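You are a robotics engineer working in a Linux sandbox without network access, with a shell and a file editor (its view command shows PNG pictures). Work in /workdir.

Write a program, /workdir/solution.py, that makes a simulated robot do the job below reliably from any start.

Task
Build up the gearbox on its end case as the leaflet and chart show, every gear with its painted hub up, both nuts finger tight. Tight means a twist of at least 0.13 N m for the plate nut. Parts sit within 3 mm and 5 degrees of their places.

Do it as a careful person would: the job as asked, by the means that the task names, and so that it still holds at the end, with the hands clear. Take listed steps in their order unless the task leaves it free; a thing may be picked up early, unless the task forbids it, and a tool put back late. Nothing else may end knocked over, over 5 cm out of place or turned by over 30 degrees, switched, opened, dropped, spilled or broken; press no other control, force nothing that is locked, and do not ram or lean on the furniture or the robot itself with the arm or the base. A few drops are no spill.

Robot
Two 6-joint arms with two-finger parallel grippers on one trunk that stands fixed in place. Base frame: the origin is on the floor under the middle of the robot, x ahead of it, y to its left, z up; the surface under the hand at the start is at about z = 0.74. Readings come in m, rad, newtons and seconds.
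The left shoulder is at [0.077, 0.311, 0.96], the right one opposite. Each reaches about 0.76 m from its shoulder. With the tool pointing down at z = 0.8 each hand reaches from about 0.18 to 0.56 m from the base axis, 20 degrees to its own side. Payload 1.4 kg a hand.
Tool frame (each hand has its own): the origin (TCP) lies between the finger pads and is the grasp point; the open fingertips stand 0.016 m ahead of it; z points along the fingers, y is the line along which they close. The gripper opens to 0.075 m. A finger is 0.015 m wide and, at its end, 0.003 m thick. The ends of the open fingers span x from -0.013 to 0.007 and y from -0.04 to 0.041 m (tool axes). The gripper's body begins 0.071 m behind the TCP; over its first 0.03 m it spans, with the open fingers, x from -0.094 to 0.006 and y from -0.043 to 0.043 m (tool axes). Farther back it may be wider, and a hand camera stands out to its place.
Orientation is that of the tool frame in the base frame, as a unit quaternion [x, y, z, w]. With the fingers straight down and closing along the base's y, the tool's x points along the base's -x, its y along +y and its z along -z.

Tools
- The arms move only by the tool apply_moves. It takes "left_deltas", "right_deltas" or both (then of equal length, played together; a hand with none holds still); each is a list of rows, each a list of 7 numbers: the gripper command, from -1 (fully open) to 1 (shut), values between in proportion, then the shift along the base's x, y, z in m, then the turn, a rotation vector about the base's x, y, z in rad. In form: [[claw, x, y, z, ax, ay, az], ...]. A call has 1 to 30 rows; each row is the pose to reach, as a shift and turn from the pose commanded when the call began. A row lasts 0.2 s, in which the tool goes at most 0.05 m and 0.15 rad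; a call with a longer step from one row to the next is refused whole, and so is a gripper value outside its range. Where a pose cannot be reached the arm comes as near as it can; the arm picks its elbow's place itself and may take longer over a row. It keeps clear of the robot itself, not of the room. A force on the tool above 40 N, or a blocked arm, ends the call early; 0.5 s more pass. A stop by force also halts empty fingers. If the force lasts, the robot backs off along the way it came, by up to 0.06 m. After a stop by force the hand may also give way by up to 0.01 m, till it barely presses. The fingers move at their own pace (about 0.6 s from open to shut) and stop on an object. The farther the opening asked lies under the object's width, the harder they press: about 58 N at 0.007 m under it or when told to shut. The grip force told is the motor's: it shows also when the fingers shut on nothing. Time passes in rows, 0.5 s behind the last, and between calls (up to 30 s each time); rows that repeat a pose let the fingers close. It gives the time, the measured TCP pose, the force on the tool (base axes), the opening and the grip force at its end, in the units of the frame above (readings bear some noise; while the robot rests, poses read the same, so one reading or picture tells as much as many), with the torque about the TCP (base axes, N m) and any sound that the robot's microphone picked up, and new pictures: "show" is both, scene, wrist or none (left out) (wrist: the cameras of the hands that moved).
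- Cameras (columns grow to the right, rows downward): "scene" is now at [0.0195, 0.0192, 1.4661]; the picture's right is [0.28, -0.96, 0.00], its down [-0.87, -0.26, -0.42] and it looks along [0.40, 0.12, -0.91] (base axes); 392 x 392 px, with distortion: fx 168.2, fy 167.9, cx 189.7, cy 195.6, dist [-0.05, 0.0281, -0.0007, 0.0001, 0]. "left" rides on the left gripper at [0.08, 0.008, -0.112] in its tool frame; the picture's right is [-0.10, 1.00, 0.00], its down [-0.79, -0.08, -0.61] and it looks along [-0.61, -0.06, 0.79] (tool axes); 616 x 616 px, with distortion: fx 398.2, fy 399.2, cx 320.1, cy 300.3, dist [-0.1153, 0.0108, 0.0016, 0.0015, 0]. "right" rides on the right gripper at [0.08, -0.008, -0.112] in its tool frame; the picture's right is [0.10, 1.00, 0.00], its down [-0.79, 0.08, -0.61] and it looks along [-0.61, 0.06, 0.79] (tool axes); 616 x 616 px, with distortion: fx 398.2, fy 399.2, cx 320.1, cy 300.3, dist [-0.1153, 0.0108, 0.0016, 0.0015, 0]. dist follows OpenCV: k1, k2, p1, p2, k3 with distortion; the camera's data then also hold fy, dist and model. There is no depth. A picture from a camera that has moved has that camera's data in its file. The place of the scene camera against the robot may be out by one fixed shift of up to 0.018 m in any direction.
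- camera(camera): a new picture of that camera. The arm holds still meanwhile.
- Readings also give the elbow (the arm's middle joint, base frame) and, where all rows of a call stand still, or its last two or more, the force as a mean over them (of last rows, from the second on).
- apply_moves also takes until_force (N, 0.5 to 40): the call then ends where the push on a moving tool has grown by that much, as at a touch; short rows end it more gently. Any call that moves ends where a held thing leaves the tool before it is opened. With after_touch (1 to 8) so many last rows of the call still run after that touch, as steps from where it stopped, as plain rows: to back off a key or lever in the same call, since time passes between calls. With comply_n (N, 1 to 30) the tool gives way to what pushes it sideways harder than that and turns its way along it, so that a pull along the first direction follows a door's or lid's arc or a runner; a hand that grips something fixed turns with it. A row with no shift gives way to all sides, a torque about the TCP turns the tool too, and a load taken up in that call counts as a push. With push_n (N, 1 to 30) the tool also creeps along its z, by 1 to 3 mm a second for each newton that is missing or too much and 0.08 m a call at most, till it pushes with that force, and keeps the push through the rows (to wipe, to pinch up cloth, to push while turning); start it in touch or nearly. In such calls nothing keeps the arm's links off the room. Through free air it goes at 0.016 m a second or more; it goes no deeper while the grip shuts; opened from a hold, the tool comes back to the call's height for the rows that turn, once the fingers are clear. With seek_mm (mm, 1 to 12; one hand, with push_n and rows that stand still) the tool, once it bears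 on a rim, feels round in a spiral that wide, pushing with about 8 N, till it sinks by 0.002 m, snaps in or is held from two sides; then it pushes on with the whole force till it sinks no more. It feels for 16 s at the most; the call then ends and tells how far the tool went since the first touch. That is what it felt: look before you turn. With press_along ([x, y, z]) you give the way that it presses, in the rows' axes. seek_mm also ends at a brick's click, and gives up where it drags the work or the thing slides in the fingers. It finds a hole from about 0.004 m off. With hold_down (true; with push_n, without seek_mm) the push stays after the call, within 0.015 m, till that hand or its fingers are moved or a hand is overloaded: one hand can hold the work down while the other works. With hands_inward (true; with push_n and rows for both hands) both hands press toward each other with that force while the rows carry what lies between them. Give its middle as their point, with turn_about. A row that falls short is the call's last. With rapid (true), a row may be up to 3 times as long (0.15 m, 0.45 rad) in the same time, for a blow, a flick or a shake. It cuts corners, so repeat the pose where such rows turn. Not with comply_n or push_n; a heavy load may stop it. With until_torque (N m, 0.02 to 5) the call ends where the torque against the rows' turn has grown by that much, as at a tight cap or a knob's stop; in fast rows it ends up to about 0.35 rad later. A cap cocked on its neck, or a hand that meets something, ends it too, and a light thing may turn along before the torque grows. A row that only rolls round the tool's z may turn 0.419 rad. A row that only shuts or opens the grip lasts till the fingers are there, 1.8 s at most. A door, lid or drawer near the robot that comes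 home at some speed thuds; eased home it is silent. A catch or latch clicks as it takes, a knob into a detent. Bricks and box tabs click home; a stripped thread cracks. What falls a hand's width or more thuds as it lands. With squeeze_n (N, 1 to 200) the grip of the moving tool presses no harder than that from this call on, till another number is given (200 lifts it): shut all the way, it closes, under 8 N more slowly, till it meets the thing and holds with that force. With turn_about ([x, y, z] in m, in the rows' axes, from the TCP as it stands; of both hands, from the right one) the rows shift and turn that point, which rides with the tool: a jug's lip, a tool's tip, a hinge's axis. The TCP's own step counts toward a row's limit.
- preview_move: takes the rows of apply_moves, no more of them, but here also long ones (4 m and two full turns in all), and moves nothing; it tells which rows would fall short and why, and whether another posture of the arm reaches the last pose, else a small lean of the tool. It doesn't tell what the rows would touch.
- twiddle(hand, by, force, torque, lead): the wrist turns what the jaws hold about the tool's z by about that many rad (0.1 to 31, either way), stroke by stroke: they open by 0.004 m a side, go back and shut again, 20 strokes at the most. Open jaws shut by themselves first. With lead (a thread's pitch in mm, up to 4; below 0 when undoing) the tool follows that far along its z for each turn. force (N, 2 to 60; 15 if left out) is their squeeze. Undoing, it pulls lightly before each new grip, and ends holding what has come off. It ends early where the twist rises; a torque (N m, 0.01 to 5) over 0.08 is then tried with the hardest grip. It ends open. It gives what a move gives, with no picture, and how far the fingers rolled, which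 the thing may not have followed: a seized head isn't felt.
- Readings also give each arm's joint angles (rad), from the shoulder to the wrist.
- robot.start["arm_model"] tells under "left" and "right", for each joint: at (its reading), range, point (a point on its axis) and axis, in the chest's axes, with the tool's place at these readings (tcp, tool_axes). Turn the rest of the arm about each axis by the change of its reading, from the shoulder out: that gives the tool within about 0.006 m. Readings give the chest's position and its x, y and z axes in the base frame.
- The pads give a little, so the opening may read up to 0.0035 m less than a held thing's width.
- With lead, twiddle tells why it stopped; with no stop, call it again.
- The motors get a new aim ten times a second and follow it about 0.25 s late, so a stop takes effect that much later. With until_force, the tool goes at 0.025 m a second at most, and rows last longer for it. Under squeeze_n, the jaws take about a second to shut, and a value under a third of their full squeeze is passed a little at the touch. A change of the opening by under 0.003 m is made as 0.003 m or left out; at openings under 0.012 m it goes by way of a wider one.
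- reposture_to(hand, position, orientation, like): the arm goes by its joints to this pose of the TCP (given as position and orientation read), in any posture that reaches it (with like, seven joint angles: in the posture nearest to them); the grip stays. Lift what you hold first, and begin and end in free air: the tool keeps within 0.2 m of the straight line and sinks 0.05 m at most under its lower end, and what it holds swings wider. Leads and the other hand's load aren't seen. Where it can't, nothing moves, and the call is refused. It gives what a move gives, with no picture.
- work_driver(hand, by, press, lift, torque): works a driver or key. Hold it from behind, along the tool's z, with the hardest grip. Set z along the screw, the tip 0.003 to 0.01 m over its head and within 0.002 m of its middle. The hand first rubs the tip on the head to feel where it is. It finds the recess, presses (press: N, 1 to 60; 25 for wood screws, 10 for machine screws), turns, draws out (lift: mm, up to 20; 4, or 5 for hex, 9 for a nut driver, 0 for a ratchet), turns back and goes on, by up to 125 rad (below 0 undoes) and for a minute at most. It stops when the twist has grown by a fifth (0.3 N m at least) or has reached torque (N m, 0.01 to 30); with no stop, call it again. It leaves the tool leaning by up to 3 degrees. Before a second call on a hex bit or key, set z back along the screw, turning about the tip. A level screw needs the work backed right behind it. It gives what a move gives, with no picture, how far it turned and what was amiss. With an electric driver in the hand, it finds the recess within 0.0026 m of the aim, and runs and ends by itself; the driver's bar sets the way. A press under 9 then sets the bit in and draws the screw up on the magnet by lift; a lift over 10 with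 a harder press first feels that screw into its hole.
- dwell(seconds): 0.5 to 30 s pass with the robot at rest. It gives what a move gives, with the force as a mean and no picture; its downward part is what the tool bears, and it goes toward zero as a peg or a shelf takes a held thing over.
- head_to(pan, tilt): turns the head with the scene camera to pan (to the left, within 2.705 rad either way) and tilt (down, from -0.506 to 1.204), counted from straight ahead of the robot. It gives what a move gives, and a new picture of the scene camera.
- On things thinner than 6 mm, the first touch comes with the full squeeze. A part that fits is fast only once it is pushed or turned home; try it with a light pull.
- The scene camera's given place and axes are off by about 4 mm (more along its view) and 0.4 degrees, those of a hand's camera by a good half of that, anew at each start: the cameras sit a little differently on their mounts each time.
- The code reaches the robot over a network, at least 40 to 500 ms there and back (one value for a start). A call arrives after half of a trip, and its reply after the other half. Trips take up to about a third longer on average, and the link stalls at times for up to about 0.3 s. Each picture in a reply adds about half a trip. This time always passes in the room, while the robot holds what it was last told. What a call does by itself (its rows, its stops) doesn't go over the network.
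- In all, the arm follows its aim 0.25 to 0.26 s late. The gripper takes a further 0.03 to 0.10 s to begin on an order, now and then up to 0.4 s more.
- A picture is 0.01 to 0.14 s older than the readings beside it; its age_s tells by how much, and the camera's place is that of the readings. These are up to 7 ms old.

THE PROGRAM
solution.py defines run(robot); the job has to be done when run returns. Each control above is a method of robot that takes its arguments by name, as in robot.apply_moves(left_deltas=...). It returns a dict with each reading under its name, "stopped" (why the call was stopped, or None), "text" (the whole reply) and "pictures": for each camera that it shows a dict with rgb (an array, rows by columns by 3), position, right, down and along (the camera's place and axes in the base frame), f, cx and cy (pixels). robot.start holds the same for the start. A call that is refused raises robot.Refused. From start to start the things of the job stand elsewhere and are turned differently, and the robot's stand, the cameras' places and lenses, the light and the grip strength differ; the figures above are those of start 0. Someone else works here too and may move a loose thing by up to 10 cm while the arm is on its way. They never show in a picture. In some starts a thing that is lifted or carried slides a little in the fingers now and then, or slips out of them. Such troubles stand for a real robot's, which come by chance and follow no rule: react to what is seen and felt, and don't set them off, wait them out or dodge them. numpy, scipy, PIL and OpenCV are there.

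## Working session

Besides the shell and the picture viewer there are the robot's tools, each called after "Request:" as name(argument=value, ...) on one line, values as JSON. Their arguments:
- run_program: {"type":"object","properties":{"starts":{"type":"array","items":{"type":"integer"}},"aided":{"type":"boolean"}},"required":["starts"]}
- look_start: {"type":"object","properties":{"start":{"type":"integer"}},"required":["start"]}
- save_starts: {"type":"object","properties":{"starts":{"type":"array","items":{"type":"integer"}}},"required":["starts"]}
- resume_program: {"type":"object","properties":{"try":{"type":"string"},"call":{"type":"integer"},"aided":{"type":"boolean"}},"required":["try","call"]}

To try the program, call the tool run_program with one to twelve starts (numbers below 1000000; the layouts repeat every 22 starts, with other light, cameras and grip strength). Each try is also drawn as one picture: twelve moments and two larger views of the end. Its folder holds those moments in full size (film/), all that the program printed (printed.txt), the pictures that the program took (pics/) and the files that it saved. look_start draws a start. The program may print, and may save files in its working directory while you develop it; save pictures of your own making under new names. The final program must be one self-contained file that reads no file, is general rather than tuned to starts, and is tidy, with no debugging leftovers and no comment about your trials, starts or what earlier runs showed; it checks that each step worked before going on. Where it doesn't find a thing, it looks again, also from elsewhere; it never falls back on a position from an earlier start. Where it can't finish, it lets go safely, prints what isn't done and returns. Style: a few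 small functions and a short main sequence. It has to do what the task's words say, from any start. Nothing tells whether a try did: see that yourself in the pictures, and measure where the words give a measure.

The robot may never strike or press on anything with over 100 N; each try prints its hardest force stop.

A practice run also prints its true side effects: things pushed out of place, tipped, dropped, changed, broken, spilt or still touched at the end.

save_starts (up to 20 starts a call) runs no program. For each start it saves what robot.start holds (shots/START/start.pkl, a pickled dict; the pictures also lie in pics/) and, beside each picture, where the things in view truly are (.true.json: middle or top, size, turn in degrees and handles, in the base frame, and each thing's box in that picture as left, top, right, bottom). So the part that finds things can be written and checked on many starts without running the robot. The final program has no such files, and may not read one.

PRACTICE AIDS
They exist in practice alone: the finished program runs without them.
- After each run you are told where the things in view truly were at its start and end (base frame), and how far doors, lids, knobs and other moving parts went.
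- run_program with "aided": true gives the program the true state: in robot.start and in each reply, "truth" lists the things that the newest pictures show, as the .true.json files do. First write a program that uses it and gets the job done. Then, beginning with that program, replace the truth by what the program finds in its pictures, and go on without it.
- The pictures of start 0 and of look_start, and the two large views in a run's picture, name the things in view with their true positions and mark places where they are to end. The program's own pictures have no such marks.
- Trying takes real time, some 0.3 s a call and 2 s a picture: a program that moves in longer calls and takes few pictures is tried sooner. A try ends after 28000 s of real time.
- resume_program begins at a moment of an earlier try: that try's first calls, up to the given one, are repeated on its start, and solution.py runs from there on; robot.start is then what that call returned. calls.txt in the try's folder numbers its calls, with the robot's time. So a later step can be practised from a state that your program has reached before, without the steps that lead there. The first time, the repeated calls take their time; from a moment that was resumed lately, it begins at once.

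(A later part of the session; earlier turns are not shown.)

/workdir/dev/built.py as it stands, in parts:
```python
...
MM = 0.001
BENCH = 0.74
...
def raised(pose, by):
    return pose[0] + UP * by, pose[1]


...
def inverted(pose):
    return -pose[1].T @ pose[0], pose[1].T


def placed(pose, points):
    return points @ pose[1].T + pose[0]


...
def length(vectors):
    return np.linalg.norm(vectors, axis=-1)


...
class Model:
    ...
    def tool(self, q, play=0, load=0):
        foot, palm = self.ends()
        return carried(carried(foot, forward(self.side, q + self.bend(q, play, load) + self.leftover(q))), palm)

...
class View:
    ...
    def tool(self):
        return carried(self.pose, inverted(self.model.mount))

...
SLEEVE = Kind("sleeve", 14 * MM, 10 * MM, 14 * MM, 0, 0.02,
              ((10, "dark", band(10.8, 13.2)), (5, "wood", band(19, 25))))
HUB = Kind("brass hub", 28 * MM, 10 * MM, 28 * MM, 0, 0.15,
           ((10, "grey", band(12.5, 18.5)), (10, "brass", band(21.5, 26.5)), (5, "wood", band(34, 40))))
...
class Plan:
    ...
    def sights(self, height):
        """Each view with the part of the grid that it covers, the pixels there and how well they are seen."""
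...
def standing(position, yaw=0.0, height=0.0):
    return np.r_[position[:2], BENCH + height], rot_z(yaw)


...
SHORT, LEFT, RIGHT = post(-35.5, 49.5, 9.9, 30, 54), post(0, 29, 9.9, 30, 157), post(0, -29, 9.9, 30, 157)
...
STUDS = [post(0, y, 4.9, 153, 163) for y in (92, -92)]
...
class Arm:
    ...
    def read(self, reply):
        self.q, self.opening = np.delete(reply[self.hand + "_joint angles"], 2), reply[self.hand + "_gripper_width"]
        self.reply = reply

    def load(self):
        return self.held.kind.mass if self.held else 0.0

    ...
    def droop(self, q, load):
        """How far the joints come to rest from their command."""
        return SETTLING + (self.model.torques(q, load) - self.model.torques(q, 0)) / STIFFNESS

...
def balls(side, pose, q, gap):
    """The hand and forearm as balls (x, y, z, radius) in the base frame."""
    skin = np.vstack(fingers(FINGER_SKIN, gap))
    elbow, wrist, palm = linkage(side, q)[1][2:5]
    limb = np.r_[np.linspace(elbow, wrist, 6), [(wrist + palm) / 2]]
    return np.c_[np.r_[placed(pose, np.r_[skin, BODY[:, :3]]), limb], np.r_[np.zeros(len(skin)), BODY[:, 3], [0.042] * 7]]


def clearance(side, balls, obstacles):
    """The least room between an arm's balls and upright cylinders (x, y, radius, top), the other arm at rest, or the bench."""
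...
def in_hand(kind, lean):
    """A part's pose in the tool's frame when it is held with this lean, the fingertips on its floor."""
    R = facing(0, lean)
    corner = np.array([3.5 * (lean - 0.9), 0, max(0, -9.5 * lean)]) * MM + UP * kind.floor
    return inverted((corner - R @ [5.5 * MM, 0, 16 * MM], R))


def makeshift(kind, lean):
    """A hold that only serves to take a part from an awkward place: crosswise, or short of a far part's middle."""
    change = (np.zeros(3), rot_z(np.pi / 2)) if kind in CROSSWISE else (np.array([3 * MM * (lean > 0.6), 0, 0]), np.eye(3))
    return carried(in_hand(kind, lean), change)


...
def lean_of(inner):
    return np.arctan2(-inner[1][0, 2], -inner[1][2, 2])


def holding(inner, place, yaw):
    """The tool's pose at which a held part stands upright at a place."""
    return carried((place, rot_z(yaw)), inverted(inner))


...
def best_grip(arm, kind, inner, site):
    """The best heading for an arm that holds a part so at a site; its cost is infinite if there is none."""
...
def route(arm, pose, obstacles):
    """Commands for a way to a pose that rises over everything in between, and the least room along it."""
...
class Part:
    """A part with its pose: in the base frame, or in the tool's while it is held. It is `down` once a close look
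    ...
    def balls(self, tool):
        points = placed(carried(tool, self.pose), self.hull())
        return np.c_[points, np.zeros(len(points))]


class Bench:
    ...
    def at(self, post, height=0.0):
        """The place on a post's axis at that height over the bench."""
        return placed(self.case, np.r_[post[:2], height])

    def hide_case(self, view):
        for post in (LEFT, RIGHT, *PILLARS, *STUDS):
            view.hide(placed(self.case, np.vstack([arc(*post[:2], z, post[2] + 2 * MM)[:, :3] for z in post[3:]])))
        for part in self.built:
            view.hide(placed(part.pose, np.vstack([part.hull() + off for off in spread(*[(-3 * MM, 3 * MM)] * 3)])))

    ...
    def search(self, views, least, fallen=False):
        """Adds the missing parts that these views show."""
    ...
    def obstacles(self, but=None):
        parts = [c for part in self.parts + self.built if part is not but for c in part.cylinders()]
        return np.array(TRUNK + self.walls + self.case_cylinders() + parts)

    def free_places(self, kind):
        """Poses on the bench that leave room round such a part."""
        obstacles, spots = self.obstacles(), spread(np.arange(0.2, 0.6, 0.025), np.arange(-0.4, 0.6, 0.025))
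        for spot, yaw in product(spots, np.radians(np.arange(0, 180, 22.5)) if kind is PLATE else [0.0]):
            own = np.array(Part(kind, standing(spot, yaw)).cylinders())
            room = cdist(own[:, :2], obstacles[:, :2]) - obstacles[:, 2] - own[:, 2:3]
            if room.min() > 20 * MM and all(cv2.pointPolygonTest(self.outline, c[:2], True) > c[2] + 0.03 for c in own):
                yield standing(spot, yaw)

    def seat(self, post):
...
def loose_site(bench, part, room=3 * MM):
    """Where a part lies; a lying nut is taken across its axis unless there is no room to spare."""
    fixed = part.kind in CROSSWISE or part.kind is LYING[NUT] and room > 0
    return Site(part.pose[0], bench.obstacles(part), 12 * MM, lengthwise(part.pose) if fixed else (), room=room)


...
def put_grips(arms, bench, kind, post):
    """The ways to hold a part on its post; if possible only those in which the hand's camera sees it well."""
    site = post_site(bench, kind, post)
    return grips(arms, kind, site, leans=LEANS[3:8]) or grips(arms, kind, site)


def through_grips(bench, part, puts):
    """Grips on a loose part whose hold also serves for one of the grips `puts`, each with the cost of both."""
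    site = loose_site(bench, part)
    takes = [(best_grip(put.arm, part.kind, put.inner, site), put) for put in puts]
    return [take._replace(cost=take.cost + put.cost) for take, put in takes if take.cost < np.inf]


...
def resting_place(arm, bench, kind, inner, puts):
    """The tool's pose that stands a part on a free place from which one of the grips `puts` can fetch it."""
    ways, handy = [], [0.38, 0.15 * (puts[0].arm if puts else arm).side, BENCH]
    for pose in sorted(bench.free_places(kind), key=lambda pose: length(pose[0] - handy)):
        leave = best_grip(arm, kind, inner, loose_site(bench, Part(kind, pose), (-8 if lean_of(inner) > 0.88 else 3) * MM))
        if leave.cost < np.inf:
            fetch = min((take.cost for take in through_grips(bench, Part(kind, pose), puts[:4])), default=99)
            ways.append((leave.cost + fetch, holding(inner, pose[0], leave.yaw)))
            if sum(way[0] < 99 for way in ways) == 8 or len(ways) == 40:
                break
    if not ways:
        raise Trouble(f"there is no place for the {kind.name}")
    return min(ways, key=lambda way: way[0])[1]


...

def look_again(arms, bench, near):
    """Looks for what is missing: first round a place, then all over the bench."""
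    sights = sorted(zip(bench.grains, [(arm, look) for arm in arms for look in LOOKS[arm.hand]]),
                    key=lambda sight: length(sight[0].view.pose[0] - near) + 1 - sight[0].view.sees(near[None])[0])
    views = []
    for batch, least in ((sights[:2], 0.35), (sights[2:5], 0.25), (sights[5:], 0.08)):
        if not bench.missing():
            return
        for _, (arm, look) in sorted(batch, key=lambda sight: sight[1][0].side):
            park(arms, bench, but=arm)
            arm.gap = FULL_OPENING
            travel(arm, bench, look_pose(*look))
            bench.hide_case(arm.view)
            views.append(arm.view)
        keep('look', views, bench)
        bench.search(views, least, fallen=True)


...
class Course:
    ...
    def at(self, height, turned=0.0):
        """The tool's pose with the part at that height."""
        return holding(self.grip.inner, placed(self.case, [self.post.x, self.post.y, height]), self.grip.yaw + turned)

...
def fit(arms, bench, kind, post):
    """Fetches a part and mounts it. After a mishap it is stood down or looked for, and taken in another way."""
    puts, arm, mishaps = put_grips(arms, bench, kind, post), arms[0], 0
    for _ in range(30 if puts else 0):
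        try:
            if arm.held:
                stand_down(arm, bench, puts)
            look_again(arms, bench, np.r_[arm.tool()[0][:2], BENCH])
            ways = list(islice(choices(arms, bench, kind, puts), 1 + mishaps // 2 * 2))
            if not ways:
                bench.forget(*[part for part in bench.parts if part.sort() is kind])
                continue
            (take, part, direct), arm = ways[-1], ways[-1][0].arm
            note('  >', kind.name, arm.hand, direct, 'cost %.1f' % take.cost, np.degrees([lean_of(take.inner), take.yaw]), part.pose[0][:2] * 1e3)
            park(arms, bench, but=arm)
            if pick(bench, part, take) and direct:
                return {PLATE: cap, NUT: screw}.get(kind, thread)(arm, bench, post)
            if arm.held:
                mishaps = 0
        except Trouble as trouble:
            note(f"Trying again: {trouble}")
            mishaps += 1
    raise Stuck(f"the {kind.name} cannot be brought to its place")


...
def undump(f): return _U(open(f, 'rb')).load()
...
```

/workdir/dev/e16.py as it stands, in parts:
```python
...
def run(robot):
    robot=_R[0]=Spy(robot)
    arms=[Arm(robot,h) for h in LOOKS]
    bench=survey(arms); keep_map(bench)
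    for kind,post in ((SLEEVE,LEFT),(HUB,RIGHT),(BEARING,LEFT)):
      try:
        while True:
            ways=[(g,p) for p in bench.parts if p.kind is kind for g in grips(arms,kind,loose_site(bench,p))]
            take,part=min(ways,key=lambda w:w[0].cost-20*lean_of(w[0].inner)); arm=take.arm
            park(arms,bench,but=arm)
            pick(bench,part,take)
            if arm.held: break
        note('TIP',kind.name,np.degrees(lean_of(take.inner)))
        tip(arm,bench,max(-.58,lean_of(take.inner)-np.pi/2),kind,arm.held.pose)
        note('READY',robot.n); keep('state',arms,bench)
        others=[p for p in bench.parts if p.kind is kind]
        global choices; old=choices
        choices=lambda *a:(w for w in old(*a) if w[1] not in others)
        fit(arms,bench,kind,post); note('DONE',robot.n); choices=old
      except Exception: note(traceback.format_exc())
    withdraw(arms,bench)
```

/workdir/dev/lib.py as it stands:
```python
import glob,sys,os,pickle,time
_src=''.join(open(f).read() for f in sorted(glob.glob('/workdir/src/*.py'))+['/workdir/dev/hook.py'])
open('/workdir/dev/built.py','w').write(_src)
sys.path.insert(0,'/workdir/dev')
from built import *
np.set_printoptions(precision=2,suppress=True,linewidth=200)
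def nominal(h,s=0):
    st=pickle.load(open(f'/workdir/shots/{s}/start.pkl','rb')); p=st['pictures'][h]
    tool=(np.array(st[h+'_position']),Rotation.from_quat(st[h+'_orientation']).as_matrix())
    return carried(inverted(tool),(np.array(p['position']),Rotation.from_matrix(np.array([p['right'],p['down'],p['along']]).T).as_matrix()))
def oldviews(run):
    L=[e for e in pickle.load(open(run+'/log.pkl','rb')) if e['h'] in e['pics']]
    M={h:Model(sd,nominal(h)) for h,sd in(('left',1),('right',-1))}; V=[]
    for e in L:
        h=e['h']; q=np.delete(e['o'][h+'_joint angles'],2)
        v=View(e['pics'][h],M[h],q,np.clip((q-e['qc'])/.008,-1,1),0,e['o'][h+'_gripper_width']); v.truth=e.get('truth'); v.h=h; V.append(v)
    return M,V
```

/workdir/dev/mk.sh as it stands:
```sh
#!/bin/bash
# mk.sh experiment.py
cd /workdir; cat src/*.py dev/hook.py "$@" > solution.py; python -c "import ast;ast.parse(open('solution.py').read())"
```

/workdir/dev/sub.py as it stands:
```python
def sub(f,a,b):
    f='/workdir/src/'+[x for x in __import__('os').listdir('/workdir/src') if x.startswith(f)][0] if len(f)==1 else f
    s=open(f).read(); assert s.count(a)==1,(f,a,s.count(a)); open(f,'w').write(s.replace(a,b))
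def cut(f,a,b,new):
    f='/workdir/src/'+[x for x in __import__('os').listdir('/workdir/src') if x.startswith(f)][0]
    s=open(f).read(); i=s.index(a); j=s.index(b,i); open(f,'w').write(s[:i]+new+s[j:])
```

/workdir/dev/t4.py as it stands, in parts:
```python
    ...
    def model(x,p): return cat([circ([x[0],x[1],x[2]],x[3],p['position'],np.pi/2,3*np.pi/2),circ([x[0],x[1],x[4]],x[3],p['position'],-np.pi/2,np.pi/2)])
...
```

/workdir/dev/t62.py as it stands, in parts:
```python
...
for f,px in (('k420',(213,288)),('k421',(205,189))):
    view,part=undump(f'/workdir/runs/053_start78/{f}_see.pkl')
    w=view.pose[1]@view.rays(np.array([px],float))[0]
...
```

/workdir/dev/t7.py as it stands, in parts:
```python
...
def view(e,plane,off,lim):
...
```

View /workdir/pics/m.png

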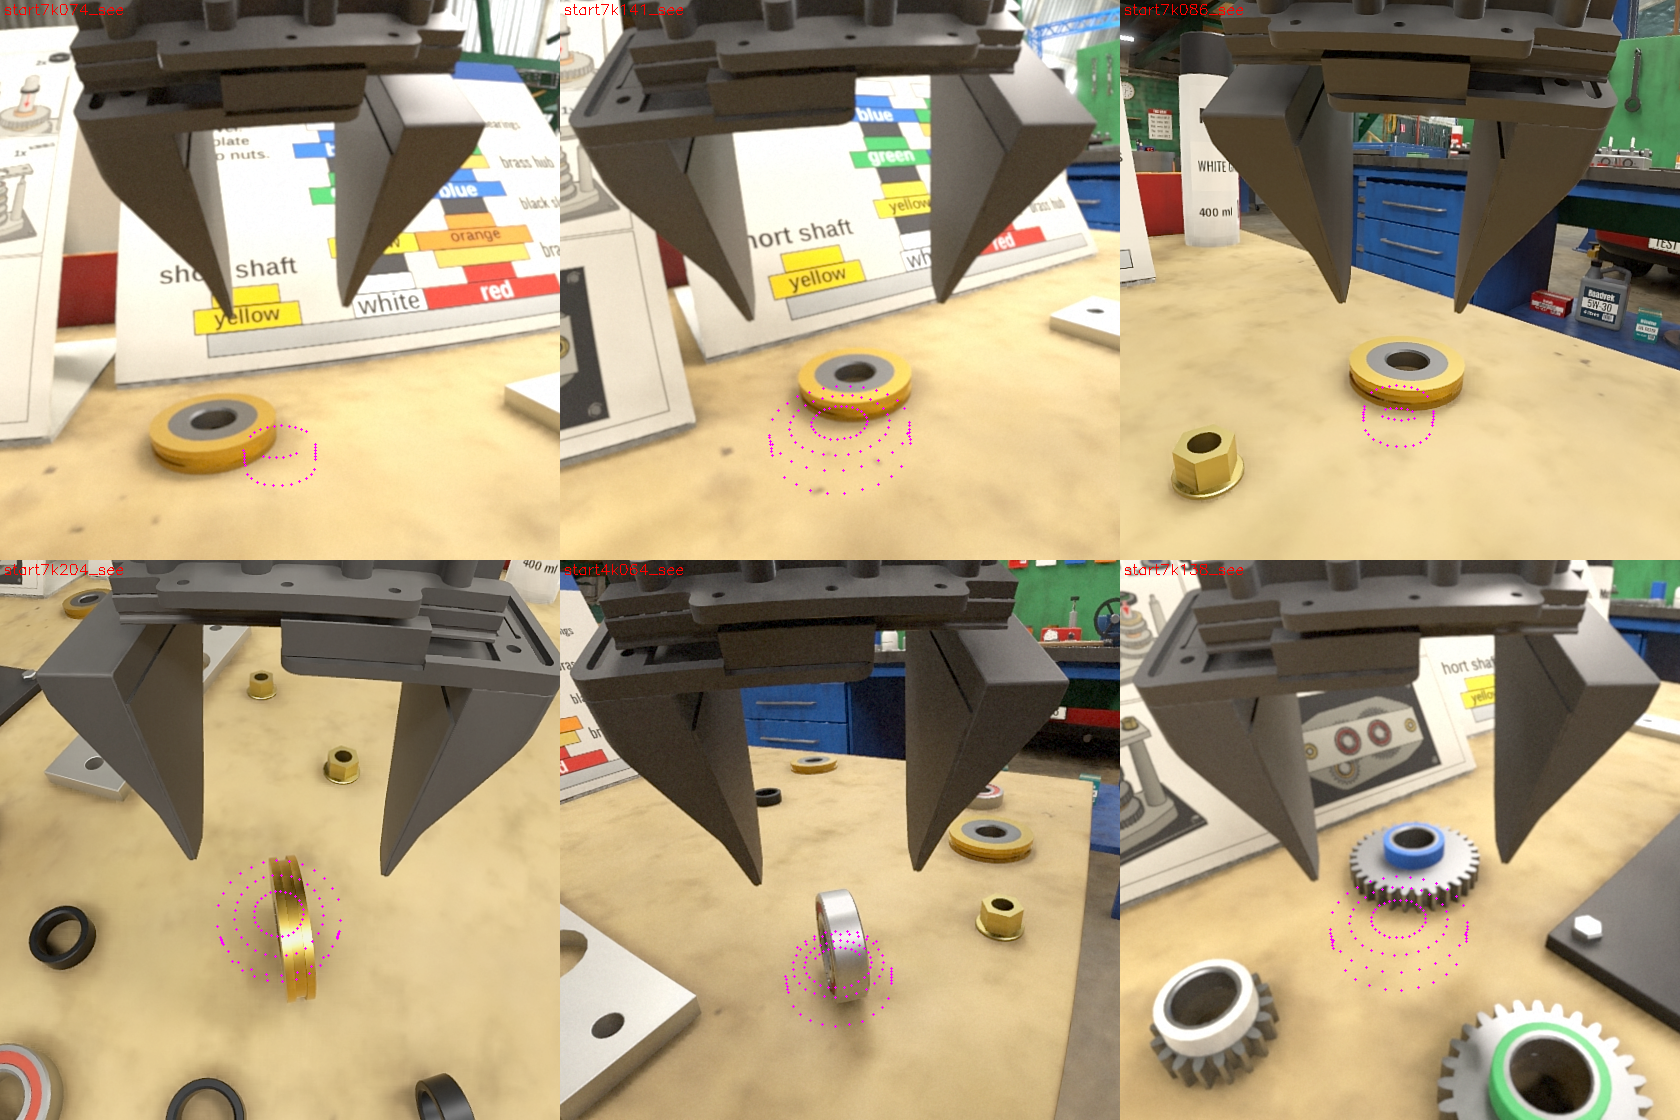

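```bash
cd /workdir/dev && python - <<'E'
from sub import *
sub('g','''    def hide_case(self, view):
''','''    def hide_case(self, view, loose=()):
        """Masks the case in a view, with what is on it and these loose parts."""
''')
sub('g','        for part in self.built:\n            view.hide','        for part in (*self.built, *loose):\n            view.hide')
sub('h','''            bench.hide_case(arm.view)
            views.append''','''            bench.hide_case(arm.view, bench.parts)
            views.append''')
sub('h','''def look_again(arms, bench, near):
    """Looks for what is missing: first round a place, then all over the bench."""''','''def look_again(arms, bench, near, doubt):
    """Looks for what is missing: first round a place, then all over the bench; the more doubt, the sooner it looks on."""''')
sub('h','((sights[:2], 0.35), (sights[2:5], 0.25), (sights[5:], 0.08))','((sights[:2], 0.35 + doubt), (sights[2:5], 0.25 + doubt), (sights[5:], 0.08))')
sub('i','look_again(arms, bench, np.r_[arm.tool()[0][:2], BENCH])','look_again(arms, bench, np.r_[arm.tool()[0][:2], BENCH], 0.15 * max(mishaps - 1, 0))')
E
grep -n "def hide" -A8 ../src/c_view.py
cat > t82.py <<'E'
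from lib import *
import built,copy
out=[]
built.note=lambda *a: out.append('%s %s (%d,%d)'%(a[1],a[2],*a[3][:2]))
for f in [f for g in sys.argv[1:] for f in sorted(glob.glob(g))]:
    views,bench=undump(f); parts=list(bench.parts); print(f[-26:])
    for new in (0,1):
        bench.parts=list(parts); out.clear()
        if new:
            for v in views: bench.hide_case(v,parts)
        bench.search(views,.08,True); print('   ',len(views),'; '.join(out[:4]),flush=True)
E
python t82.py '../runs/070_start7/k0[3-8]?_look.pkl' '../runs/070_start7/k1[2-5]?_look.pkl' '../runs/070_start7/k200_look.pkl' '../runs/070_start[14]/k0*_look.pkl'
python - <<'E'
from lib import *
arms,bench=undump('../runs/070_start7/k124_state.pkl')
for g in put_grips(arms,bench,HUB,RIGHT): print(g.arm.hand,np.degrees([lean_of(g.inner),g.yaw]),g.cost,g.fall)
E
```

```text
69:    def hide(self, points):
70-        """Marks what lies behind a convex thing as not seen."""
71-        if ((points - self.pose[0]) @ self.pose[1][:, 2] > 0.02).all():
72-            cv2.fillConvexPoly(self.clear, cv2.convexHull(self.project(points).astype(np.int32)), 0)
73-
74-    def sees(self, points):
75-        return self.sample(self.clear, self.project(points)[None])[0] > 0
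76-
77-    def colours(self):
s/070_start7/k036_look.pkl
    2 sleeve 0.31 (583,588); lying sleeve 0.23 (418,295)
    2 sleeve 0.30 (407,173); lying sleeve 0.23 (418,295)
s/070_start7/k044_look.pkl
    5 sleeve 0.38 (470,23); lying sleeve 0.34 (679,120)
    5 sleeve 0.38 (470,23); lying sleeve 0.21 (418,295)
s/070_start7/k050_look.pkl
    2 lying sleeve 0.43 (675,84); sleeve 0.41 (428,417)
    2 sleeve 0.26 (427,24); lying sleeve 0.18 (707,169)
s/070_start7/k064_look.pkl
    2 sleeve 0.43 (723,-225); lying sleeve 0.39 (673,96)
    2 sleeve 0.43 (723,-225); lying sleeve 0.17 (418,36)
s/070_start7/k070_look.pkl
    2 lying sleeve 0.42 (681,73); sleeve 0.42 (650,252)
    2 sleeve 0.31 (435,23); lying sleeve 0.25 (709,165)
s/070_start7/k082_look.pkl
    2 lying sleeve 0.45 (525,-285); sleeve 0.43 (422,416)
    2 sleeve 0.38 (485,-422); lying sleeve 0.16 (418,36)
s/070_start7/k089_look.pkl
    2 lying sleeve 0.40 (698,63); sleeve 0.37 (450,22)
    2 sleeve 0.37 (453,23); lying sleeve 0.20 (422,28)
s/070_start7/k129_look.pkl
    2 lying brass hub 0.33 (591,415); brass hub 0.04 (657,406)
    2 lying brass hub 0.29 (691,537); brass hub 0.04 (406,283)
s/070_start7/k137_look.pkl
    5 lying brass hub 0.40 (620,331); brass hub 0.05 (501,19)
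    5 lying brass hub 0.39 (438,-214); brass hub 0.05 (501,19)
s/070_start7/k140_look.pkl
    2 lying brass hub 0.46 (678,124); brass hub 0.04 (308,318)
    2 lying brass hub 0.31 (698,191); brass hub 0.04 (308,318)
s/070_start7/k149_look.pkl
    2 lying brass hub 0.44 (669,100); brass hub 0.28 (431,-245)
    2 lying brass hub 0.39 (699,186); brass hub 0.28 (431,-245)
s/070_start7/k158_look.pkl
    2 lying brass hub 0.50 (673,80); brass hub 0.20 (430,-239)
    2 lying brass hub 0.41 (700,176); brass hub 0.20 (430,-239)
s/070_start7/k200_look.pkl
    5 lying brass hub 0.36 (439,-213); brass hub 0.21 (431,-237)
    5 lying brass hub 0.36 (439,-213); brass hub 0.21 (431,-237)
s/070_start1/k053_look.pkl
    2 lying brass hub 0.41 (716,126); brass hub 0.05 (605,458)
    2 lying brass hub 0.41 (716,126); brass hub 0.02 (402,210)
s/070_start1/k062_look.pkl
    2 lying brass hub 0.36 (549,417); brass hub 0.08 (592,474)
    2 lying brass hub 0.31 (714,141); brass hub 0.03 (376,-283)
s/070_start1/k065_look.pkl
    2 lying brass hub 0.51 (350,-44); brass hub 0.04 (372,125)
    2 lying brass hub 0.36 (758,12); brass hub 0.03 (305,321)
s/070_start1/k071_look.pkl
    2 lying brass hub 0.43 (388,-288); brass hub 0.29 (386,-283)
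    2 lying brass hub 0.43 (388,-288); brass hub 0.29 (386,-283)
s/070_start4/k060_look.pkl
    2 lying bearing 0.54 (321,-44); bearing 0.06 (324,-42); brass hub 0.64 (530,-319); lying brass hub 0.46 (520,-312)
    2 lying bearing 0.54 (321,-44); bearing 0.06 (324,-42); brass hub 0.64 (530,-319); lying brass hub 0.46 (520,-312)
left [ 25.  -73.1] 1.6969484610174512 0.052000000000000005
left [ 20.  -73.1] 2.106662844891545 0.052000000000000005
```

```bash
cd /workdir/dev && cat ../src/b_model.py | sed -n 1,66p; ls ../runs/070_start7/pics | grep 05; python - <<'E'
from lib import *
import json
arms,bench=undump('../runs/070_start7/k031_state.pkl')
j=json.load(open('../runs/070_start7/pics/054_left.json')); print(j)
E
```

```text
def twists(points, axes, at):
    """Shift of the point `at` and turn, per radian about each axis."""
    return np.r_[np.cross(axes, at - points).T, axes.T]


class Model:
    """Where an arm's tool and camera truly are for given joint readings; learnt from the pictures."""

    ZERO, SAG, PLAY, BASE, PALM = (slice(a, a + 6) for a in range(0, 30, 6))
    DOUBT = np.r_[25, 10, 10, 50, 50, 50, 0.1, 1, 1, 6, 6, 0.1, 3, 1, 1, 2, 3, 2,
                  4, 4, 4, 12, 20, 0.1, 1, 1, 1, 4, 4, 4] * MM
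    SCATTER = np.array([1.2, 0.7, 0.7, 1.5, 1.5, 1.8]) * MM

    def __init__(self, side, mount):
        self.side, self.mount, self.shoulder = side, mount, SHOULDER * [1, side, 1]
        self.values = np.zeros(30)
        self.doubt()

    def doubt(self):
        self.mean, self.weight, self.leftovers = np.zeros(30), np.diag(self.DOUBT ** -2.0), np.zeros((0, 12))

    def ends(self):
        """How the arm's foot and its palm sit, against the drawing."""
        foot = carried(shifted((self.shoulder, np.eye(3)), self.values[self.BASE]), (-self.shoulder, np.eye(3)))
        return foot, shifted((np.zeros(3), np.eye(3)), self.values[self.PALM])

    def torques(self, q, load):
        tool, points, axes = linkage(self.side, q)
        masses = np.array([0, 1.4, 1.0, 0.4, 0.4, 0.7, load])
        centres = np.array([points[0], points[1:3].mean(0), points[2:4].mean(0), points[3], points[4],
                            points[4] + 0.07 * tool[1][:, 2], tool[0]])
        moments = [masses[j:] @ (centres[j:] - points[j]) for j in range(6)]
        return (axes * np.cross(moments, -9.8 * UP)).sum(1)

    def leftover(self, q):
        """What the model left unexplained in the latest pictures taken near this posture."""
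        seen, extras = self.leftovers[:, :6], self.leftovers[:, 6:]
        near = 0.8 * np.exp(-np.sum((q - seen) ** 2, 1) / 0.25)
        return near * np.cumprod(1 - near) / (1 - near) @ extras

    def bend(self, q, play, load):
        v = self.values
        return v[self.ZERO] + v[self.SAG] * self.torques(q, load) + v[self.PLAY] * play

    def tool(self, q, play=0, load=0):
        foot, palm = self.ends()
        return carried(carried(foot, forward(self.side, q + self.bend(q, play, load) + self.leftover(q))), palm)

    def readings_for(self, pose, load=0):
        """The joint readings at which the tool truly has this pose."""
        foot, palm = self.ends()
        true = inverse(self.side, carried(carried(inverted(foot), pose), inverted(palm)))
        q = true - self.values[self.ZERO]
        return true - self.bend(q, 0, load) - self.leftover(q)

    def camera(self, q, play, load, extra):
        """The camera's pose, and how it moves with each of the model's values."""
        foot, palm = self.ends()
        tool, points, axes = linkage(self.side, q + self.bend(q, play, load) + extra)
        tool, shifts = carried(carried(foot, tool), palm), np.eye(6)[:, :3]
        pose = carried(tool, self.mount)
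        joints = twists(placed(foot, points), axes @ foot[1].T, pose[0])
        rigid = [np.c_[shifts @ R, twists(pivot, R.T, pose[0])] for pivot, R in ((self.shoulder, np.eye(3)), tool)]
        return pose, np.hstack([joints, joints * self.torques(q, load), joints * play] + rigid)


052_right.json
052_right.png
057_left.json
057_left.png
059_left.json
059_left.png
205_left.json
205_left.pngTraceback (most recent call last):
  File "<stdin>", line 4, in <module>
FileNotFoundError: [Errno 2] No such file or directory: '../runs/070_start7/pics/054_left.json'
```

View /workdir/runs/070_start7/pics/054_left.png

```text
The path /workdir/runs/070_start7/pics/054_left.png does not exist. Please provide a valid path.
```

```bash
cd /workdir/dev && python - <<'E'
from lib import *
arms,bench=undump('../runs/070_start7/k031_state.pkl'); arm=arms[0]
print(bench.case[0])
pose=raised(holding(makeshift(SLEEVE,np.radians(46)),np.array([.6757,.0844,.74]),np.radians(-11.8)),.04)
room,aims=route(arm,pose,bench.obstacles()); print(room,len(aims))
obs=bench.obstacles()
for q in aims[-7:]:
    tool=arm.model.tool(q+arm.droop(q,0)); B=balls(1,tool,q,.04)
    c=np.array([clearance(1,np.repeat(b[None],2,0),obs) for b in B]); i=c.argmin()
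    print(tool[0],'%.1f'%(c[i]*1e3),i,len(B),B[i]*1e3,placed(inverted(tool),B[i,:3])*1e3)
print(B[-7:]*1e3)
print([bench.at(p,p.top)*1e3 for p in (LEFT,RIGHT,*STUDS)])
E
```

```text
[0.5  0.16 0.74]
0.0035310267999271415 24
[0.65 0.09 0.94] 55.2 426 436 [514.75 130.63 965.94  14.  ] [  84.   10. -116.]
[0.65 0.09 0.94] 55.2 426 436 [514.75 130.63 965.94  14.  ] [  84.   10. -116.]
[0.66 0.09 0.93] 43.8 426 436 [528.14 125.44 951.18  14.  ] [  84.   10. -116.]
[0.66 0.09 0.9 ] 14.6 426 436 [528.14 125.44 917.19  14.  ] [  84.   10. -116.]
[0.66 0.09 0.86] 0.5 428 436 [522.51 126.62 888.76  14.  ] [  84.   10. -124.]
[0.66 0.09 0.83] 0.5 428 436 [522.51 126.62 854.77  14.  ] [  84.   10. -124.]
[0.66 0.09 0.8 ] 0.5 428 436 [522.51 126.62 820.79  14.  ] [  84.   10. -124.]
[[ 302.03  204.99 1069.97   42.  ]
 [ 346.97  187.35 1055.35   42.  ]
 [ 391.92  169.71 1040.74   42.  ]
 [ 436.87  152.06 1026.13   42.  ]
 [ 481.81  134.42 1011.52   42.  ]
 [ 526.76  116.77  996.9    42.  ]
 [ 551.96  106.88  971.69   42.  ]]
[array([499.18, 192.84, 897.  ]), array([499.51, 134.84, 897.  ]), array([498.82, 255.84, 903.  ]), array([499.87,  71.84, 903.  ])]
```

```bash
cd /workdir/dev && python - <<'E'
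from lib import *
arms,bench=undump('../runs/070_start7/k124_state.pkl'); arm=arms[1]
for p in bench.parts: print(p.kind.name,(p.pose[0][:2]*1e3).round(),end='; ')
puts=put_grips(arms,bench,HUB,RIGHT); inner=in_hand(HUB,np.radians(20)); handy=[.38,.15,BENCH]
print()
for pose in sorted(bench.free_places(HUB), key=lambda pose: length(pose[0] - handy))[:30]:
    leave=best_grip(arm,HUB,inner,loose_site(bench,Part(HUB,pose)))
    print(pose[0][:2],'%.1f'%leave.cost,[round(t.cost,1) for t in through_grips(bench,Part(HUB,pose),puts[:4])],end=' | ')
E
```

```text
plate [588. -71.]; white gear [622. 408.]; yellow gear [444. 354.]; yellow gear [506. 591.]; green gear [362. 579.]; green gear [540. 346.]; blue gear [541. 453.]; blue gear [652. 298.]; orange gear [413. 464.]; red gear [629. 618.]; bearing [ 331. -141.]; bearing [422. -24.]; brass hub [710.  98.]; nut [ 546. -217.]; nut [ 611. -140.]; sleeve [ 355. -215.]; sleeve [ 384. -299.]; sleeve [ 396. -123.]; 
[0.38 0.3 ] inf [np.float64(1.8), np.float64(2.2)] | [0.38 0.33] inf [np.float64(1.8), np.float64(2.2)] | [0.38 0.38] inf [np.float64(1.8), np.float64(2.2)] | [0.35 0.4 ] inf [np.float64(1.8), np.float64(2.2)] | [ 0.47 -0.15] 0.1 [] | [ 0.5  -0.15] 0.1 [] | [ 0.45 -0.17] 0.1 [] | [ 0.52 -0.15] 0.1 [] | [ 0.47 -0.17] 0.1 [] | [ 0.55 -0.15] 0.1 [] | [ 0.5  -0.17] 0.1 [] | [ 0.42 -0.2 ] 0.1 [] | [ 0.45 -0.2 ] 0.1 [] | [ 0.47 -0.2 ] 0.1 [] | [ 0.42 -0.22] 0.1 [] | [ 0.45 -0.22] 0.1 [] | [ 0.47 -0.22] 0.1 [] | [0.47 0.53] inf [np.float64(1.7), np.float64(2.2)] | [ 0.42 -0.25] 0.1 [] | [ 0.45 -0.25] 0.1 [] | [ 0.47 -0.25] 0.1 [] | [ 0.45 -0.27] 0.1 [] | [ 0.47 -0.27] 0.1 [] | [ 0.5  -0.27] 0.1 [] | [ 0.52 -0.27] 0.1 [] | [ 0.45 -0.3 ] 0.1 [] | [ 0.47 -0.3 ] 0.1 [] | [ 0.5 -0.3] 0.1 [] | [ 0.57 -0.27] 0.1 [] | [ 0.52 -0.3 ] 0.1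 [] | 
```

```bash
cd /workdir/dev && python - <<'E'
from sub import *
sub('g','"""Poses on the bench that leave room round such a part."""','"""Poses on the bench that leave room round such a part, each with whether that room is scant."""')
sub('g','if room.min() > 20 * MM and all','if room.min() > 8 * MM and all')
sub('g','                yield standing(spot, yaw)\n','                yield standing(spot, yaw), room.min() < 20 * MM\n')
sub('h','for pose in sorted(bench.free_places(kind), key=lambda pose: length(pose[0] - handy)):','for pose, scant in sorted(bench.free_places(kind), key=lambda place: length(place[0][0] - handy) + 0.2 * place[1]):')
sub('h','ways.append((leave.cost + fetch, holding','ways.append((leave.cost + fetch + 10 * scant, holding')
E
python - <<'E'
from lib import *
arms,bench=undump('../runs/070_start7/k124_state.pkl'); arm=arms[1]
puts=put_grips(arms,bench,HUB,RIGHT); inner=in_hand(HUB,np.radians(20))
t=time.time(); print(resting_place(arm,bench,HUB,inner,puts)[0],time.time()-t)
E
cd ..; python - <<'E'
s=open('dev/e16.py').read()
s=s.replace("max(-.58,lean_of(take.inner)-np.pi/2)","-.55")
open('dev/e16.py','w').write(s)
E
dev/mk.sh dev/e16.py
```

```text
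[0.37 0.05 0.76] 1.401075839996338
```

Request:
run_program(starts=[7,9], aided=true)

```text
start 7: the program ran to its end; ended at 744 s after 245 calls; force stops 0; side effects: none; picture: runs/071_start7/film.png
truly, at the start (base frame, m): eighteen tooth gear middle [0.625, 0.402, 0.75], turned 149.0 degrees; forty tooth gear middle [0.633, 0.612, 0.75], turned 158.0 degrees; twenty-three tooth gear middle [0.512, 0.587, 0.75], turned -38.0 degrees; spacer sleeve middle [0.378, 0.188, 0.745], turned -80.0 degrees; twenty-three tooth gear middle [0.447, 0.35, 0.75], turned -11.0 degrees; thirty-five tooth gear middle [0.417, 0.458, 0.75], turned 11.0 degrees; spacer sleeve middle [0.373, 0.053, 0.745], turned 117.0 degrees; spacer sleeve middle [0.354, -0.218, 0.745], turned -139.0 degrees; twenty-seven tooth gear middle [0.366, 0.575, 0.75], turned 92.0 degrees; thirty-one tooth gear middle [0.544, 0.448, 0.75], turned 100.0 degrees; spacer sleeve middle [0.396, -0.125, 0.745], turned -115.0 degrees; synchro hub middle [0.711, 0.093, 0.745], turned 132.0 degrees; thirty-one tooth gear middle [0.653, 0.292, 0.75], turned 120.0 degrees; twenty-seven tooth gear middle [0.543, 0.341, 0.75], turned 164.0 degrees; sealed bearing middle [0.33, -0.144, 0.746], turned 98.0 degrees; sealed bearing middle [0.422, -0.027, 0.746], turned -133.0 degrees
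truly, at the end (base frame, m): 
TIP sleeve 51.000000000000014
READY 32
Trying again: the sleeve is not where it seemed to be
Trying again: the sleeve is not where it seemed to be
Trying again: the sleeve was not gripped well
DONE 110
TIP brass hub 51.000000000000014
READY 123
Trying again: the brass hub is not where it seemed to be
Trying again: the brass hub is not where it seemed to be
DONE 203
TIP bearing 51.000000000000014
READY 215
DONE 244

start 9: the program ran to its end; ended at 972 s after 354 calls; force stops 0; side effects: none; picture: runs/071_start9/film.png
truly, at the start (base frame, m): eighteen tooth gear middle [0.688, 0.424, 0.75], turned -87.0 degrees; forty tooth gear middle [0.62, 0.515, 0.75], turned 107.0 degrees; twenty-three tooth gear middle [0.488, 0.517, 0.75], turned 113.0 degrees; spacer sleeve middle [0.502, -0.068, 0.745], turned -82.0 degrees; synchro hub middle [0.651, -0.283, 0.745], turned 39.0 degrees; twenty-three tooth gear middle [0.378, 0.297, 0.75], turned 25.0 degrees; thirty-five tooth gear middle [0.415, 0.394, 0.75], turned 166.0 degrees; spacer sleeve middle [0.569, -0.231, 0.745], turned -140.0 degrees; spacer sleeve middle [0.347, -0.185, 0.745], turned -106.0 degrees; twenty-seven tooth gear middle [0.412, 0.55, 0.75], turned 89.0 degrees; thirty-one tooth gear middle [0.635, 0.342, 0.75], turned 73.0 degrees; spacer sleeve middle [0.4, -0.423, 0.745], turned 67.0 degrees; synchro hub middle [0.463, -0.307, 0.745], turned 111.0 degrees; thirty-one tooth gear middle [0.647, 0.18, 0.75], turned -163.0 degrees; twenty-seven tooth gear middle [0.54, 0.341, 0.75], turned 172.0 degrees; sealed bearing middle [0.367, 0.082, 0.746], turned 42.0 degrees
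truly, at the end (base frame, m): eighteen tooth gear middle [0.688, 0.424, 0.75], turned -87.0 degrees; forty tooth gear middle [0.62, 0.515, 0.75], turned 107.0 degrees; twenty-three tooth gear middle [0.488, 0.517, 0.75], turned 113.0 degrees; spacer sleeve middle [0.5, 0.138, 0.775], turned -12.0 degrees; synchro hub middle [0.5, 0.081, 0.775], turned -122.0 degrees; twenty-three tooth gear middle [0.378, 0.297, 0.75], turned 25.0 degrees; thirty-five tooth gear middle [0.415, 0.394, 0.75], turned 166.0 degrees; spacer sleeve middle [0.569, -0.231, 0.745], turned -140.0 degrees; spacer sleeve middle [0.347, -0.185, 0.745], turned -106.0 degrees; twenty-seven tooth gear middle [0.412, 0.55, 0.75], turned 89.0 degrees; thirty-one tooth gear middle [0.635, 0.342, 0.75], turned 73.0 degrees; spacer sleeve middle [0.4, -0.423, 0.745], turned 67.0 degrees; synchro hub middle [0.463, -0.307, 0.745], turned 111.0 degrees; thirty-one tooth gear middle [0.647, 0.18, 0.75], turned -163.0 degrees; twenty-seven tooth gear middle [0.54, 0.341, 0.75], turned 172.0 degrees; sealed bearing middle [0.367, 0.082, 0.746], turned 42.0 degrees
]
  ! 73 ['the right forearm leant on something, up to 13 N']
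  ! 74 ['the right forearm leant on something, up to 14 N']
Trying again: the lying sleeve was not gripped well
  ! 75 ['the right forearm leant on something, up to 12 N']
  ! 86 ['the right forearm leant on something, up to 7 N']
  ! 87 ['the right forearm leant on something, up to 6 N']
  ! 88 ['the right forearm leant on something, up to 5 N']
  ! 89 ['the right forearm leant on something, up to 5 N']
  ! 90 ['the right forearm leant on something, up to 5 N']
  ! 91 ['the right forearm leant on something, up to 13 N']
  ! 92 ['the right forearm leant on something, up to 12 N']
  ! 93 ['the right forearm leant on something, up to 6 N']
  ! 94 ['the right forearm leant on something, up to 8 N']
  ! 95 ['the right forearm leant on something, up to 6 N']
  ! 96 ['the right forearm leant on something, up to 6 N']
  ! 97 ['the right forearm leant on something, up to 6 N']
  ! 98 ['the right forearm leant on something, up to 12 N']
  ! 99 ['the right forearm leant on something, up to 12 N']
  ! 100 ['the right forearm leant on something, up to 6 N']
  ! 101 ['the right forearm leant on something, up to 6 N']
  ! 102 ['the right forearm leant on something, up to 6 N']
  ! 103 ['the right forearm leant on something, up to 6 N']
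  ! 104 ['the right forearm leant on something, up to 6 N']
  ! 105 ['the right forearm leant on something, up to 11 N']
  ! 106 ['the right forearm leant on something, up to 11 N']
  ! 107 ['the right forearm leant on something, up to 8 N']
  ! 108 ['the right forearm leant on something, up to 6 N']
  ! 109 ['the right forearm leant on something, up to 6 N']
  ! 110 ['the right forearm leant on something, up to 6 N']
  ! 111 ['the right forearm leant on something, up to 6 N']
  ! 112 ['the right forearm leant on something, up to 12 N']
  ! 113 ['the right forearm leant on something, up to 12 N']
  ! 114 ['the right forearm leant on something, up to 12 N']
Trying again: the lying sleeve was not gripped well
  ! 115 ['the right forearm leant on something, up to 12 N']
Trying again: the sleeve is not where it seemed to be
DONE 184
TIP brass hub 51.000000000000014
READY 199
Trying again: the brass hub is not where it seemed to be
Trying again: the brass hub is not where it seemed to be
  ! 270 stopped in row 10 (left hand): the held thing left the tool; the commanded pose is now the
Trying again: the brass hub slipped out
DONE 293
TIP bearing 51.000000000000014
READY 307
DONE 353
```

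```bash
cd /workdir && for s in 9 7; do echo == $s; grep -E "^# (TIP|READY|DONE|Try|  >|   (see 0... [a-z]|stand|down))|stopped" runs/071_start$s/log.txt | awk '/TIP/{f=1} /DONE/{exit} f' | cut -c1-130; done; grep -A14 "^61 " runs/071_start9/log.txt | cut -c1-150;  ls runs/071_start*/k*see.pkl | tr '\n' ' ' | sed 's/runs.071_start//g; s/_see.pkl//g'; grep -l leant runs/0[56]*/log.txt
```

```text
== 9
# TIP sleeve 51.000000000000014
# READY 31
#   > sleeve left True cost 1.3 [ 30.  -48.7] [378.5 -63. ]
#    see 0.94 lying sleeve [  -1.5   -6.    -5.3   94.  -228.3  651. ]
#   > sleeve right False cost 1.9 [-10.   37.6] [377. -69.]
#    down [ 11.7   4.   18.1  30.3 -34.8 -18.6] width 0.0 [-3.0, -4.5, 4.4]
# Trying again: the lying sleeve was not gripped well
#   > sleeve left True cost 1.3 [ 30.  -48.7] [379.  -63.3]
#    see 0.91 lying sleeve [  -2.5   -5.    -4.5   84.9 -226.5  646.5]
#   > sleeve right False cost 2.0 [-10.   37.3] [376.4 -68.3]
#    down [ 12.1   3.6  17.1  27.5 -36.6 -20.6] width 0.0 [-3.4, -3.9, 4.2]
# Trying again: the lying sleeve was not gripped well
#   > sleeve right False cost 0.8 [ 51.  -17.2] [ 708.7 -325.3]
# Trying again: the sleeve is not where it seemed to be
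#   > sleeve left True cost 1.5 [ 25.  -48.8] [378.3 -63.8]
#    see 0.97 lying sleeve [  -2.6   -5.3   -5.2   74.7 -205.9  580.3]
#   > sleeve left False cost 2.9 [ 0.  33.4] [375.8 -69.1]
#    down [-2.4 -0.4 -3.  -1.6  2.4 -3.3] width 26.3 [-3.2, 3.3, 2.5]
#    stand sleeve [370.7 152.1 756.2] [ 54.4 -25.5]
#   > sleeve left True cost 1.4 [ 30.  -25.6] [376.5 148.4]
#    see 0.89 sleeve [-0.5  1.2 -0.2 -0.  -0.   0. ]
#    down [-0.1 -0.5  0.   0.8  2.   2. ] width 26.3 [-1.9, 0.8, 2.1]
== 7
# TIP sleeve 51.000000000000014
# READY 32
#   > sleeve right False cost 1.5 [44.  89.3] [491.1  22.9]
# Trying again: the sleeve is not where it seemed to be
#   > sleeve right False cost 0.0 [ 25.  -14.9] [ 519.1 -422.3]
# Trying again: the sleeve is not where it seemed to be
#   > sleeve right False cost 0.1 [30.  -0.6] [ 381.2 -303.6]
#   > sleeve right False cost 1.6 [ 48.  300.5] [ 379.5 -299.5]
#    down [-1.4  0.4 -1.7  4.9  6.4 -1.7] width 26.4 [-0.2, -0.8, 1.1]
#    stand sleeve [348.5 -46.9 761. ] [-31.5 115.8]
#   > sleeve left True cost 1.3 [ 30.  -50.6] [348.4 -50.9]
#    see 0.91 sleeve [ 2.5  1.6 -0.2 -0.  -0.  -0. ]
#    down [ 0.1 -1.1  0.4  3.3 -1.6 -1. ] width 0.0 [-0.9, 2.6, 3.4]
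# Trying again: the sleeve was not gripped well
#   > sleeve left True cost 1.3 [ 30.  -44.2] [367.3   1. ]
#    see 0.98 sleeve [ 0.7  0.4 -0.1 -0.  -0.   0. ]
#    down [ 0.2 -0.  -0.2  4.3  2.9  1.2] width 26.4 [-2.0, 3.0, 2.8]
61 175.1 apply_moves {'right_deltas': 9, 'show': 'none'} None ['the right forearm leant on something, up to 6 N']
#    poise [ 7.3 -0.7 17. ] [12.  12.  12.  12.  -2.   1.9]
62 177.6 apply_moves {'right_deltas': 9, 'show': 'none'} None ['the right forearm leant on something, up to 6 N']
#    poise [ 7.7 -0.6 16.6] [12.  12.  10.9 12.  -1.8  1.5]
63 180.2 apply_moves {'right_deltas': 9, 'show': 'none'} None ['the right forearm leant on something, up to 6 N']
#    poise [ 7.  -1.5 17.1] [12.  12.  11.  12.  -1.7  3.2]
64 182.6 apply_moves {'right_deltas': 9, 'show': 'none'} None ['the right forearm leant on something, up to 5 N']
#    poise [ 5.  -2.1 18.6] [12.  12.  12.  11.8 -0.9  2.8]
65 184.4 apply_moves {'right_deltas': 6, 'show': 'none'} None ['the right forearm leant on something, up to 15 N']
#    landed [ 10.8   3.4  17.9  29.8 -30.3 -19.8]
66 185.9 apply_moves {'right_deltas': 3, 'show': 'none'} None ['the right forearm leant on something, up to 11 N']
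67 188.3 apply_moves {'right_deltas': 9, 'show': 'none'} None ['the right forearm leant on something, up to 7 N']
#    poise [ 5.3 -3.9 19.1] [12.  12.  12.  10.3 -1.7  2.3]
68 190.8 apply_moves {'right_deltas': 9, 'show': 'none'} None ['the right forearm leant on something, up to 6 N']
#    poise [ 7.  -2.4 17.3] [12.  12.  12.  11.  -1.9  2.5]
7/k021 7/k032 7/k049 7/k061 7/k064 7/k065 7/k082 7/k096 7/k114 7/k123 7/k140 7/k146 7/k177 7/k178 7/k191 7/k204 7/k215 7/k218 7/k219 7/k230 9/k021 9/k031 9/k040 9/k044 9/k080 9/k084 9/k132 9/k152 9/k153 9/k172 9/k188 9/k199 9/k205 9/k211 9/k248 9/k253 9/k265 9/k281 9/k297 9/k307 9/k321 9/k322 9/k341 runs/053_start68/log.txt
```

```bash
cd /workdir && grep -B12 -m3 leant runs/053_start68/log.txt | cut -c1-170 | tail -22; grep -c leant runs/053_start68/log.txt;  grep -B8 -m1 leant runs/071_start9/log.txt | cut -c1-170; python dev/ov.py 2 308 1 runs/071_start9/k044_see.pkl runs/071_start9/k040_see.pkl; ls runs/071_start9/film; sed -n 60,147p src/a_base.py
```

```text
414 1209.3 apply_moves {'left_deltas': 2, 'show': 'none'} None []
415 1210.1 reposture_to {'hand': 'left', 'position': [0.25616638606117154, 0.5309598117184927, 1.0012561160689792], 'like': [-0.7821805377749745, 0.17880736115532558, 0.0
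#   room 20
416 1214.0 apply_moves {'left_deltas': 16, 'show': 'wrist'} None []
#    loc 229 [ 0.5  0.4  0.5 -1.  -2.   2.6]
#    found plate 0.46 [374.6 138.7 740. ]
#   > plate left False cost 1.0 [-10. -84.] [374.6 138.7]
#   room 20
417 1220.4 apply_moves {'left_deltas': 16, 'show': 'wrist'} None []
#    loc 6 [-0.2 -0.   0.   0.1  0.5 -0. ]
#    see 0.32 plate [ 0.6  0.2  0.5 -3.1  2.7 -2.8]
418 1223.9 apply_moves {'left_deltas': 5, 'show': 'none'} None []
419 1225.9 apply_moves {'left_deltas': 7, 'show': 'none'} None ['the left forearm leant on something, up to 5 N']
#    landed [  4.1  -1.7   6.  -19.  -15.3  10.4]
420 1227.2 apply_moves {'left_deltas': 3, 'show': 'none'} None ['the left forearm leant on something, up to 5 N']
421 1229.5 apply_moves {'left_deltas': 8, 'show': 'none'} None ['the left forearm leant on something, up to 8 N']
10
#   > sleeve right False cost 1.9 [-10.   37.6] [377. -69.]
#   room 20
41 131.3 apply_moves {'left_deltas': 26, 'show': 'none'} None []
42 132.3 apply_moves {'right_deltas': 2, 'show': 'none'} None []
43 133.2 reposture_to {'hand': 'right', 'position': [0.27253677102305196, -0.33717706278691323, 1.0016770082948665], 'like': [-0.15890377792869562, -0.15770370979115717, 
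#   room 20
44 137.6 apply_moves {'right_deltas': 19, 'show': 'wrist'} None []
#    loc 113 [-0.8 -1.2  0.  -3.   1.5  0.3]
45 139.5 apply_moves {'right_deltas': 5, 'show': 'none'} None ['the right forearm leant on something, up to 7 N']
00_0s.png
01_42s.png
02_86s.png
03_131s.png
04_167s.png
05_243s.png
06_306s.png
07_430s.png
08_535s.png
09_743s.png
10_870s.png
11_972s.png
def difference(pose, pose0):
    return np.r_[pose[0] - pose0[0], turn_between(pose[1], pose0[1])]


def carried(pose, inner):
    """The pose `inner`, given in the frame of `pose`, in the frame that `pose` is given in."""
    return pose[0] + pose[1] @ inner[0], pose[1] @ inner[1]


def inverted(pose):
    return -pose[1].T @ pose[0], pose[1].T


def placed(pose, points):
    return points @ pose[1].T + pose[0]


def facing(yaw, lean):
    """Tool axes with the jaws level: fingers down, leaning by `lean` toward the heading `yaw`."""
    return rot_z(yaw) @ rot_y(np.pi - lean)


def spread(*axes):
    """All combinations of the given coordinates, one to a row."""
    return np.stack(np.meshgrid(*axes, indexing="ij"), -1).reshape(-1, len(axes))


def length(vectors):
    return np.linalg.norm(vectors, axis=-1)


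def unit(vectors):
    return vectors / (length(vectors)[..., None] + 1e-12)


def jacobian(f, x, step=1e-5):
    y = f(x)
    return y, np.column_stack([(f(x + d) - y) / step for d in np.eye(len(x)) * step])


# ---------------------------------------------------------------- the arm's linkage

Q_MIN = np.array([-2.55, -1.50, 0.42, -1.50, 0.25, -2.02])
Q_MAX = np.array([2.98, 2.02, 3.02, 1.50, 2.90, 2.02])
SHOULDER = np.array([0.06, 0.30, 0.96])
REACH_OUT, UPPER_ARM, FOREARM, WRIST = 0.02, 0.264, np.array([-0.06, 0, 0.245]), 0.074
HAND = np.array([0.044, 0, 0.1663])


def linkage(side, q):
    """Tool pose, and each joint's point and axis, at the joint angles q (side: 1 left, -1 right)."""
    R = rot_z(-side * q[0])
    points, axes = [SHOULDER * [1, side, 1]], [-side * UP]
    points.append(points[0] + R[:, 0] * REACH_OUT)
    for angle, link in zip(q[1:4], (UP * UPPER_ARM, FOREARM, UP * WRIST)):
        axes.append(R[:, 1])
        R = R @ rot_y(angle)
        points.append(points[-1] + R @ link)
    axes.append(-side * R[:, 0])
    R = R @ rot_x(-side * (q[4] - np.pi / 2)) @ rot_z(-side * q[5])
    return (points[-1] + R @ HAND, R), np.array(points + points[-1:]), np.array(axes + [-side * R[:, 2]])


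def forward(side, q):
    return linkage(side, q)[0]


def slack(q):
    """How far the joints are from the nearest end of their ranges."""
    return np.minimum(q - Q_MIN, Q_MAX - q).min()


def inverse(side, pose):
    """Joint angles for a tool pose; beyond the arm's length, those of the stretched arm."""
    w = pose[0] - pose[1] @ HAND - SHOULDER * [1, side, 1]
    swing = np.arctan2(w[1], w[0])
    M = rot_z(-swing) @ pose[1]
    dip, bend = np.arctan2(M[0, 2], M[2, 2]) % (2 * np.pi), np.arcsin(np.clip(-M[1, 2], -1, 1))
    N = (rot_y(dip) @ rot_x(bend)).T @ M
    r, h = np.hypot(w[0], w[1]) - REACH_OUT - WRIST * np.sin(dip), w[2] - WRIST * np.cos(dip)
    fore = np.linalg.norm(FOREARM)
    cosine = np.clip((r * r + h * h - UPPER_ARM ** 2 - fore ** 2) / (2 * UPPER_ARM * fore), -1, 0.99)
    fold = np.arccos(cosine)
    lift = np.arctan2(r, h) - np.arctan2(fore * np.sin(fold), UPPER_ARM + fore * cosine)
    elbow = fold - np.arctan2(FOREARM[0], FOREARM[2])
    return np.array([-side * swing, lift, elbow, dip - lift - elbow, np.pi / 2 - side * bend,
                     -side * np.arctan2(N[1, 0], N[0, 0])])
```

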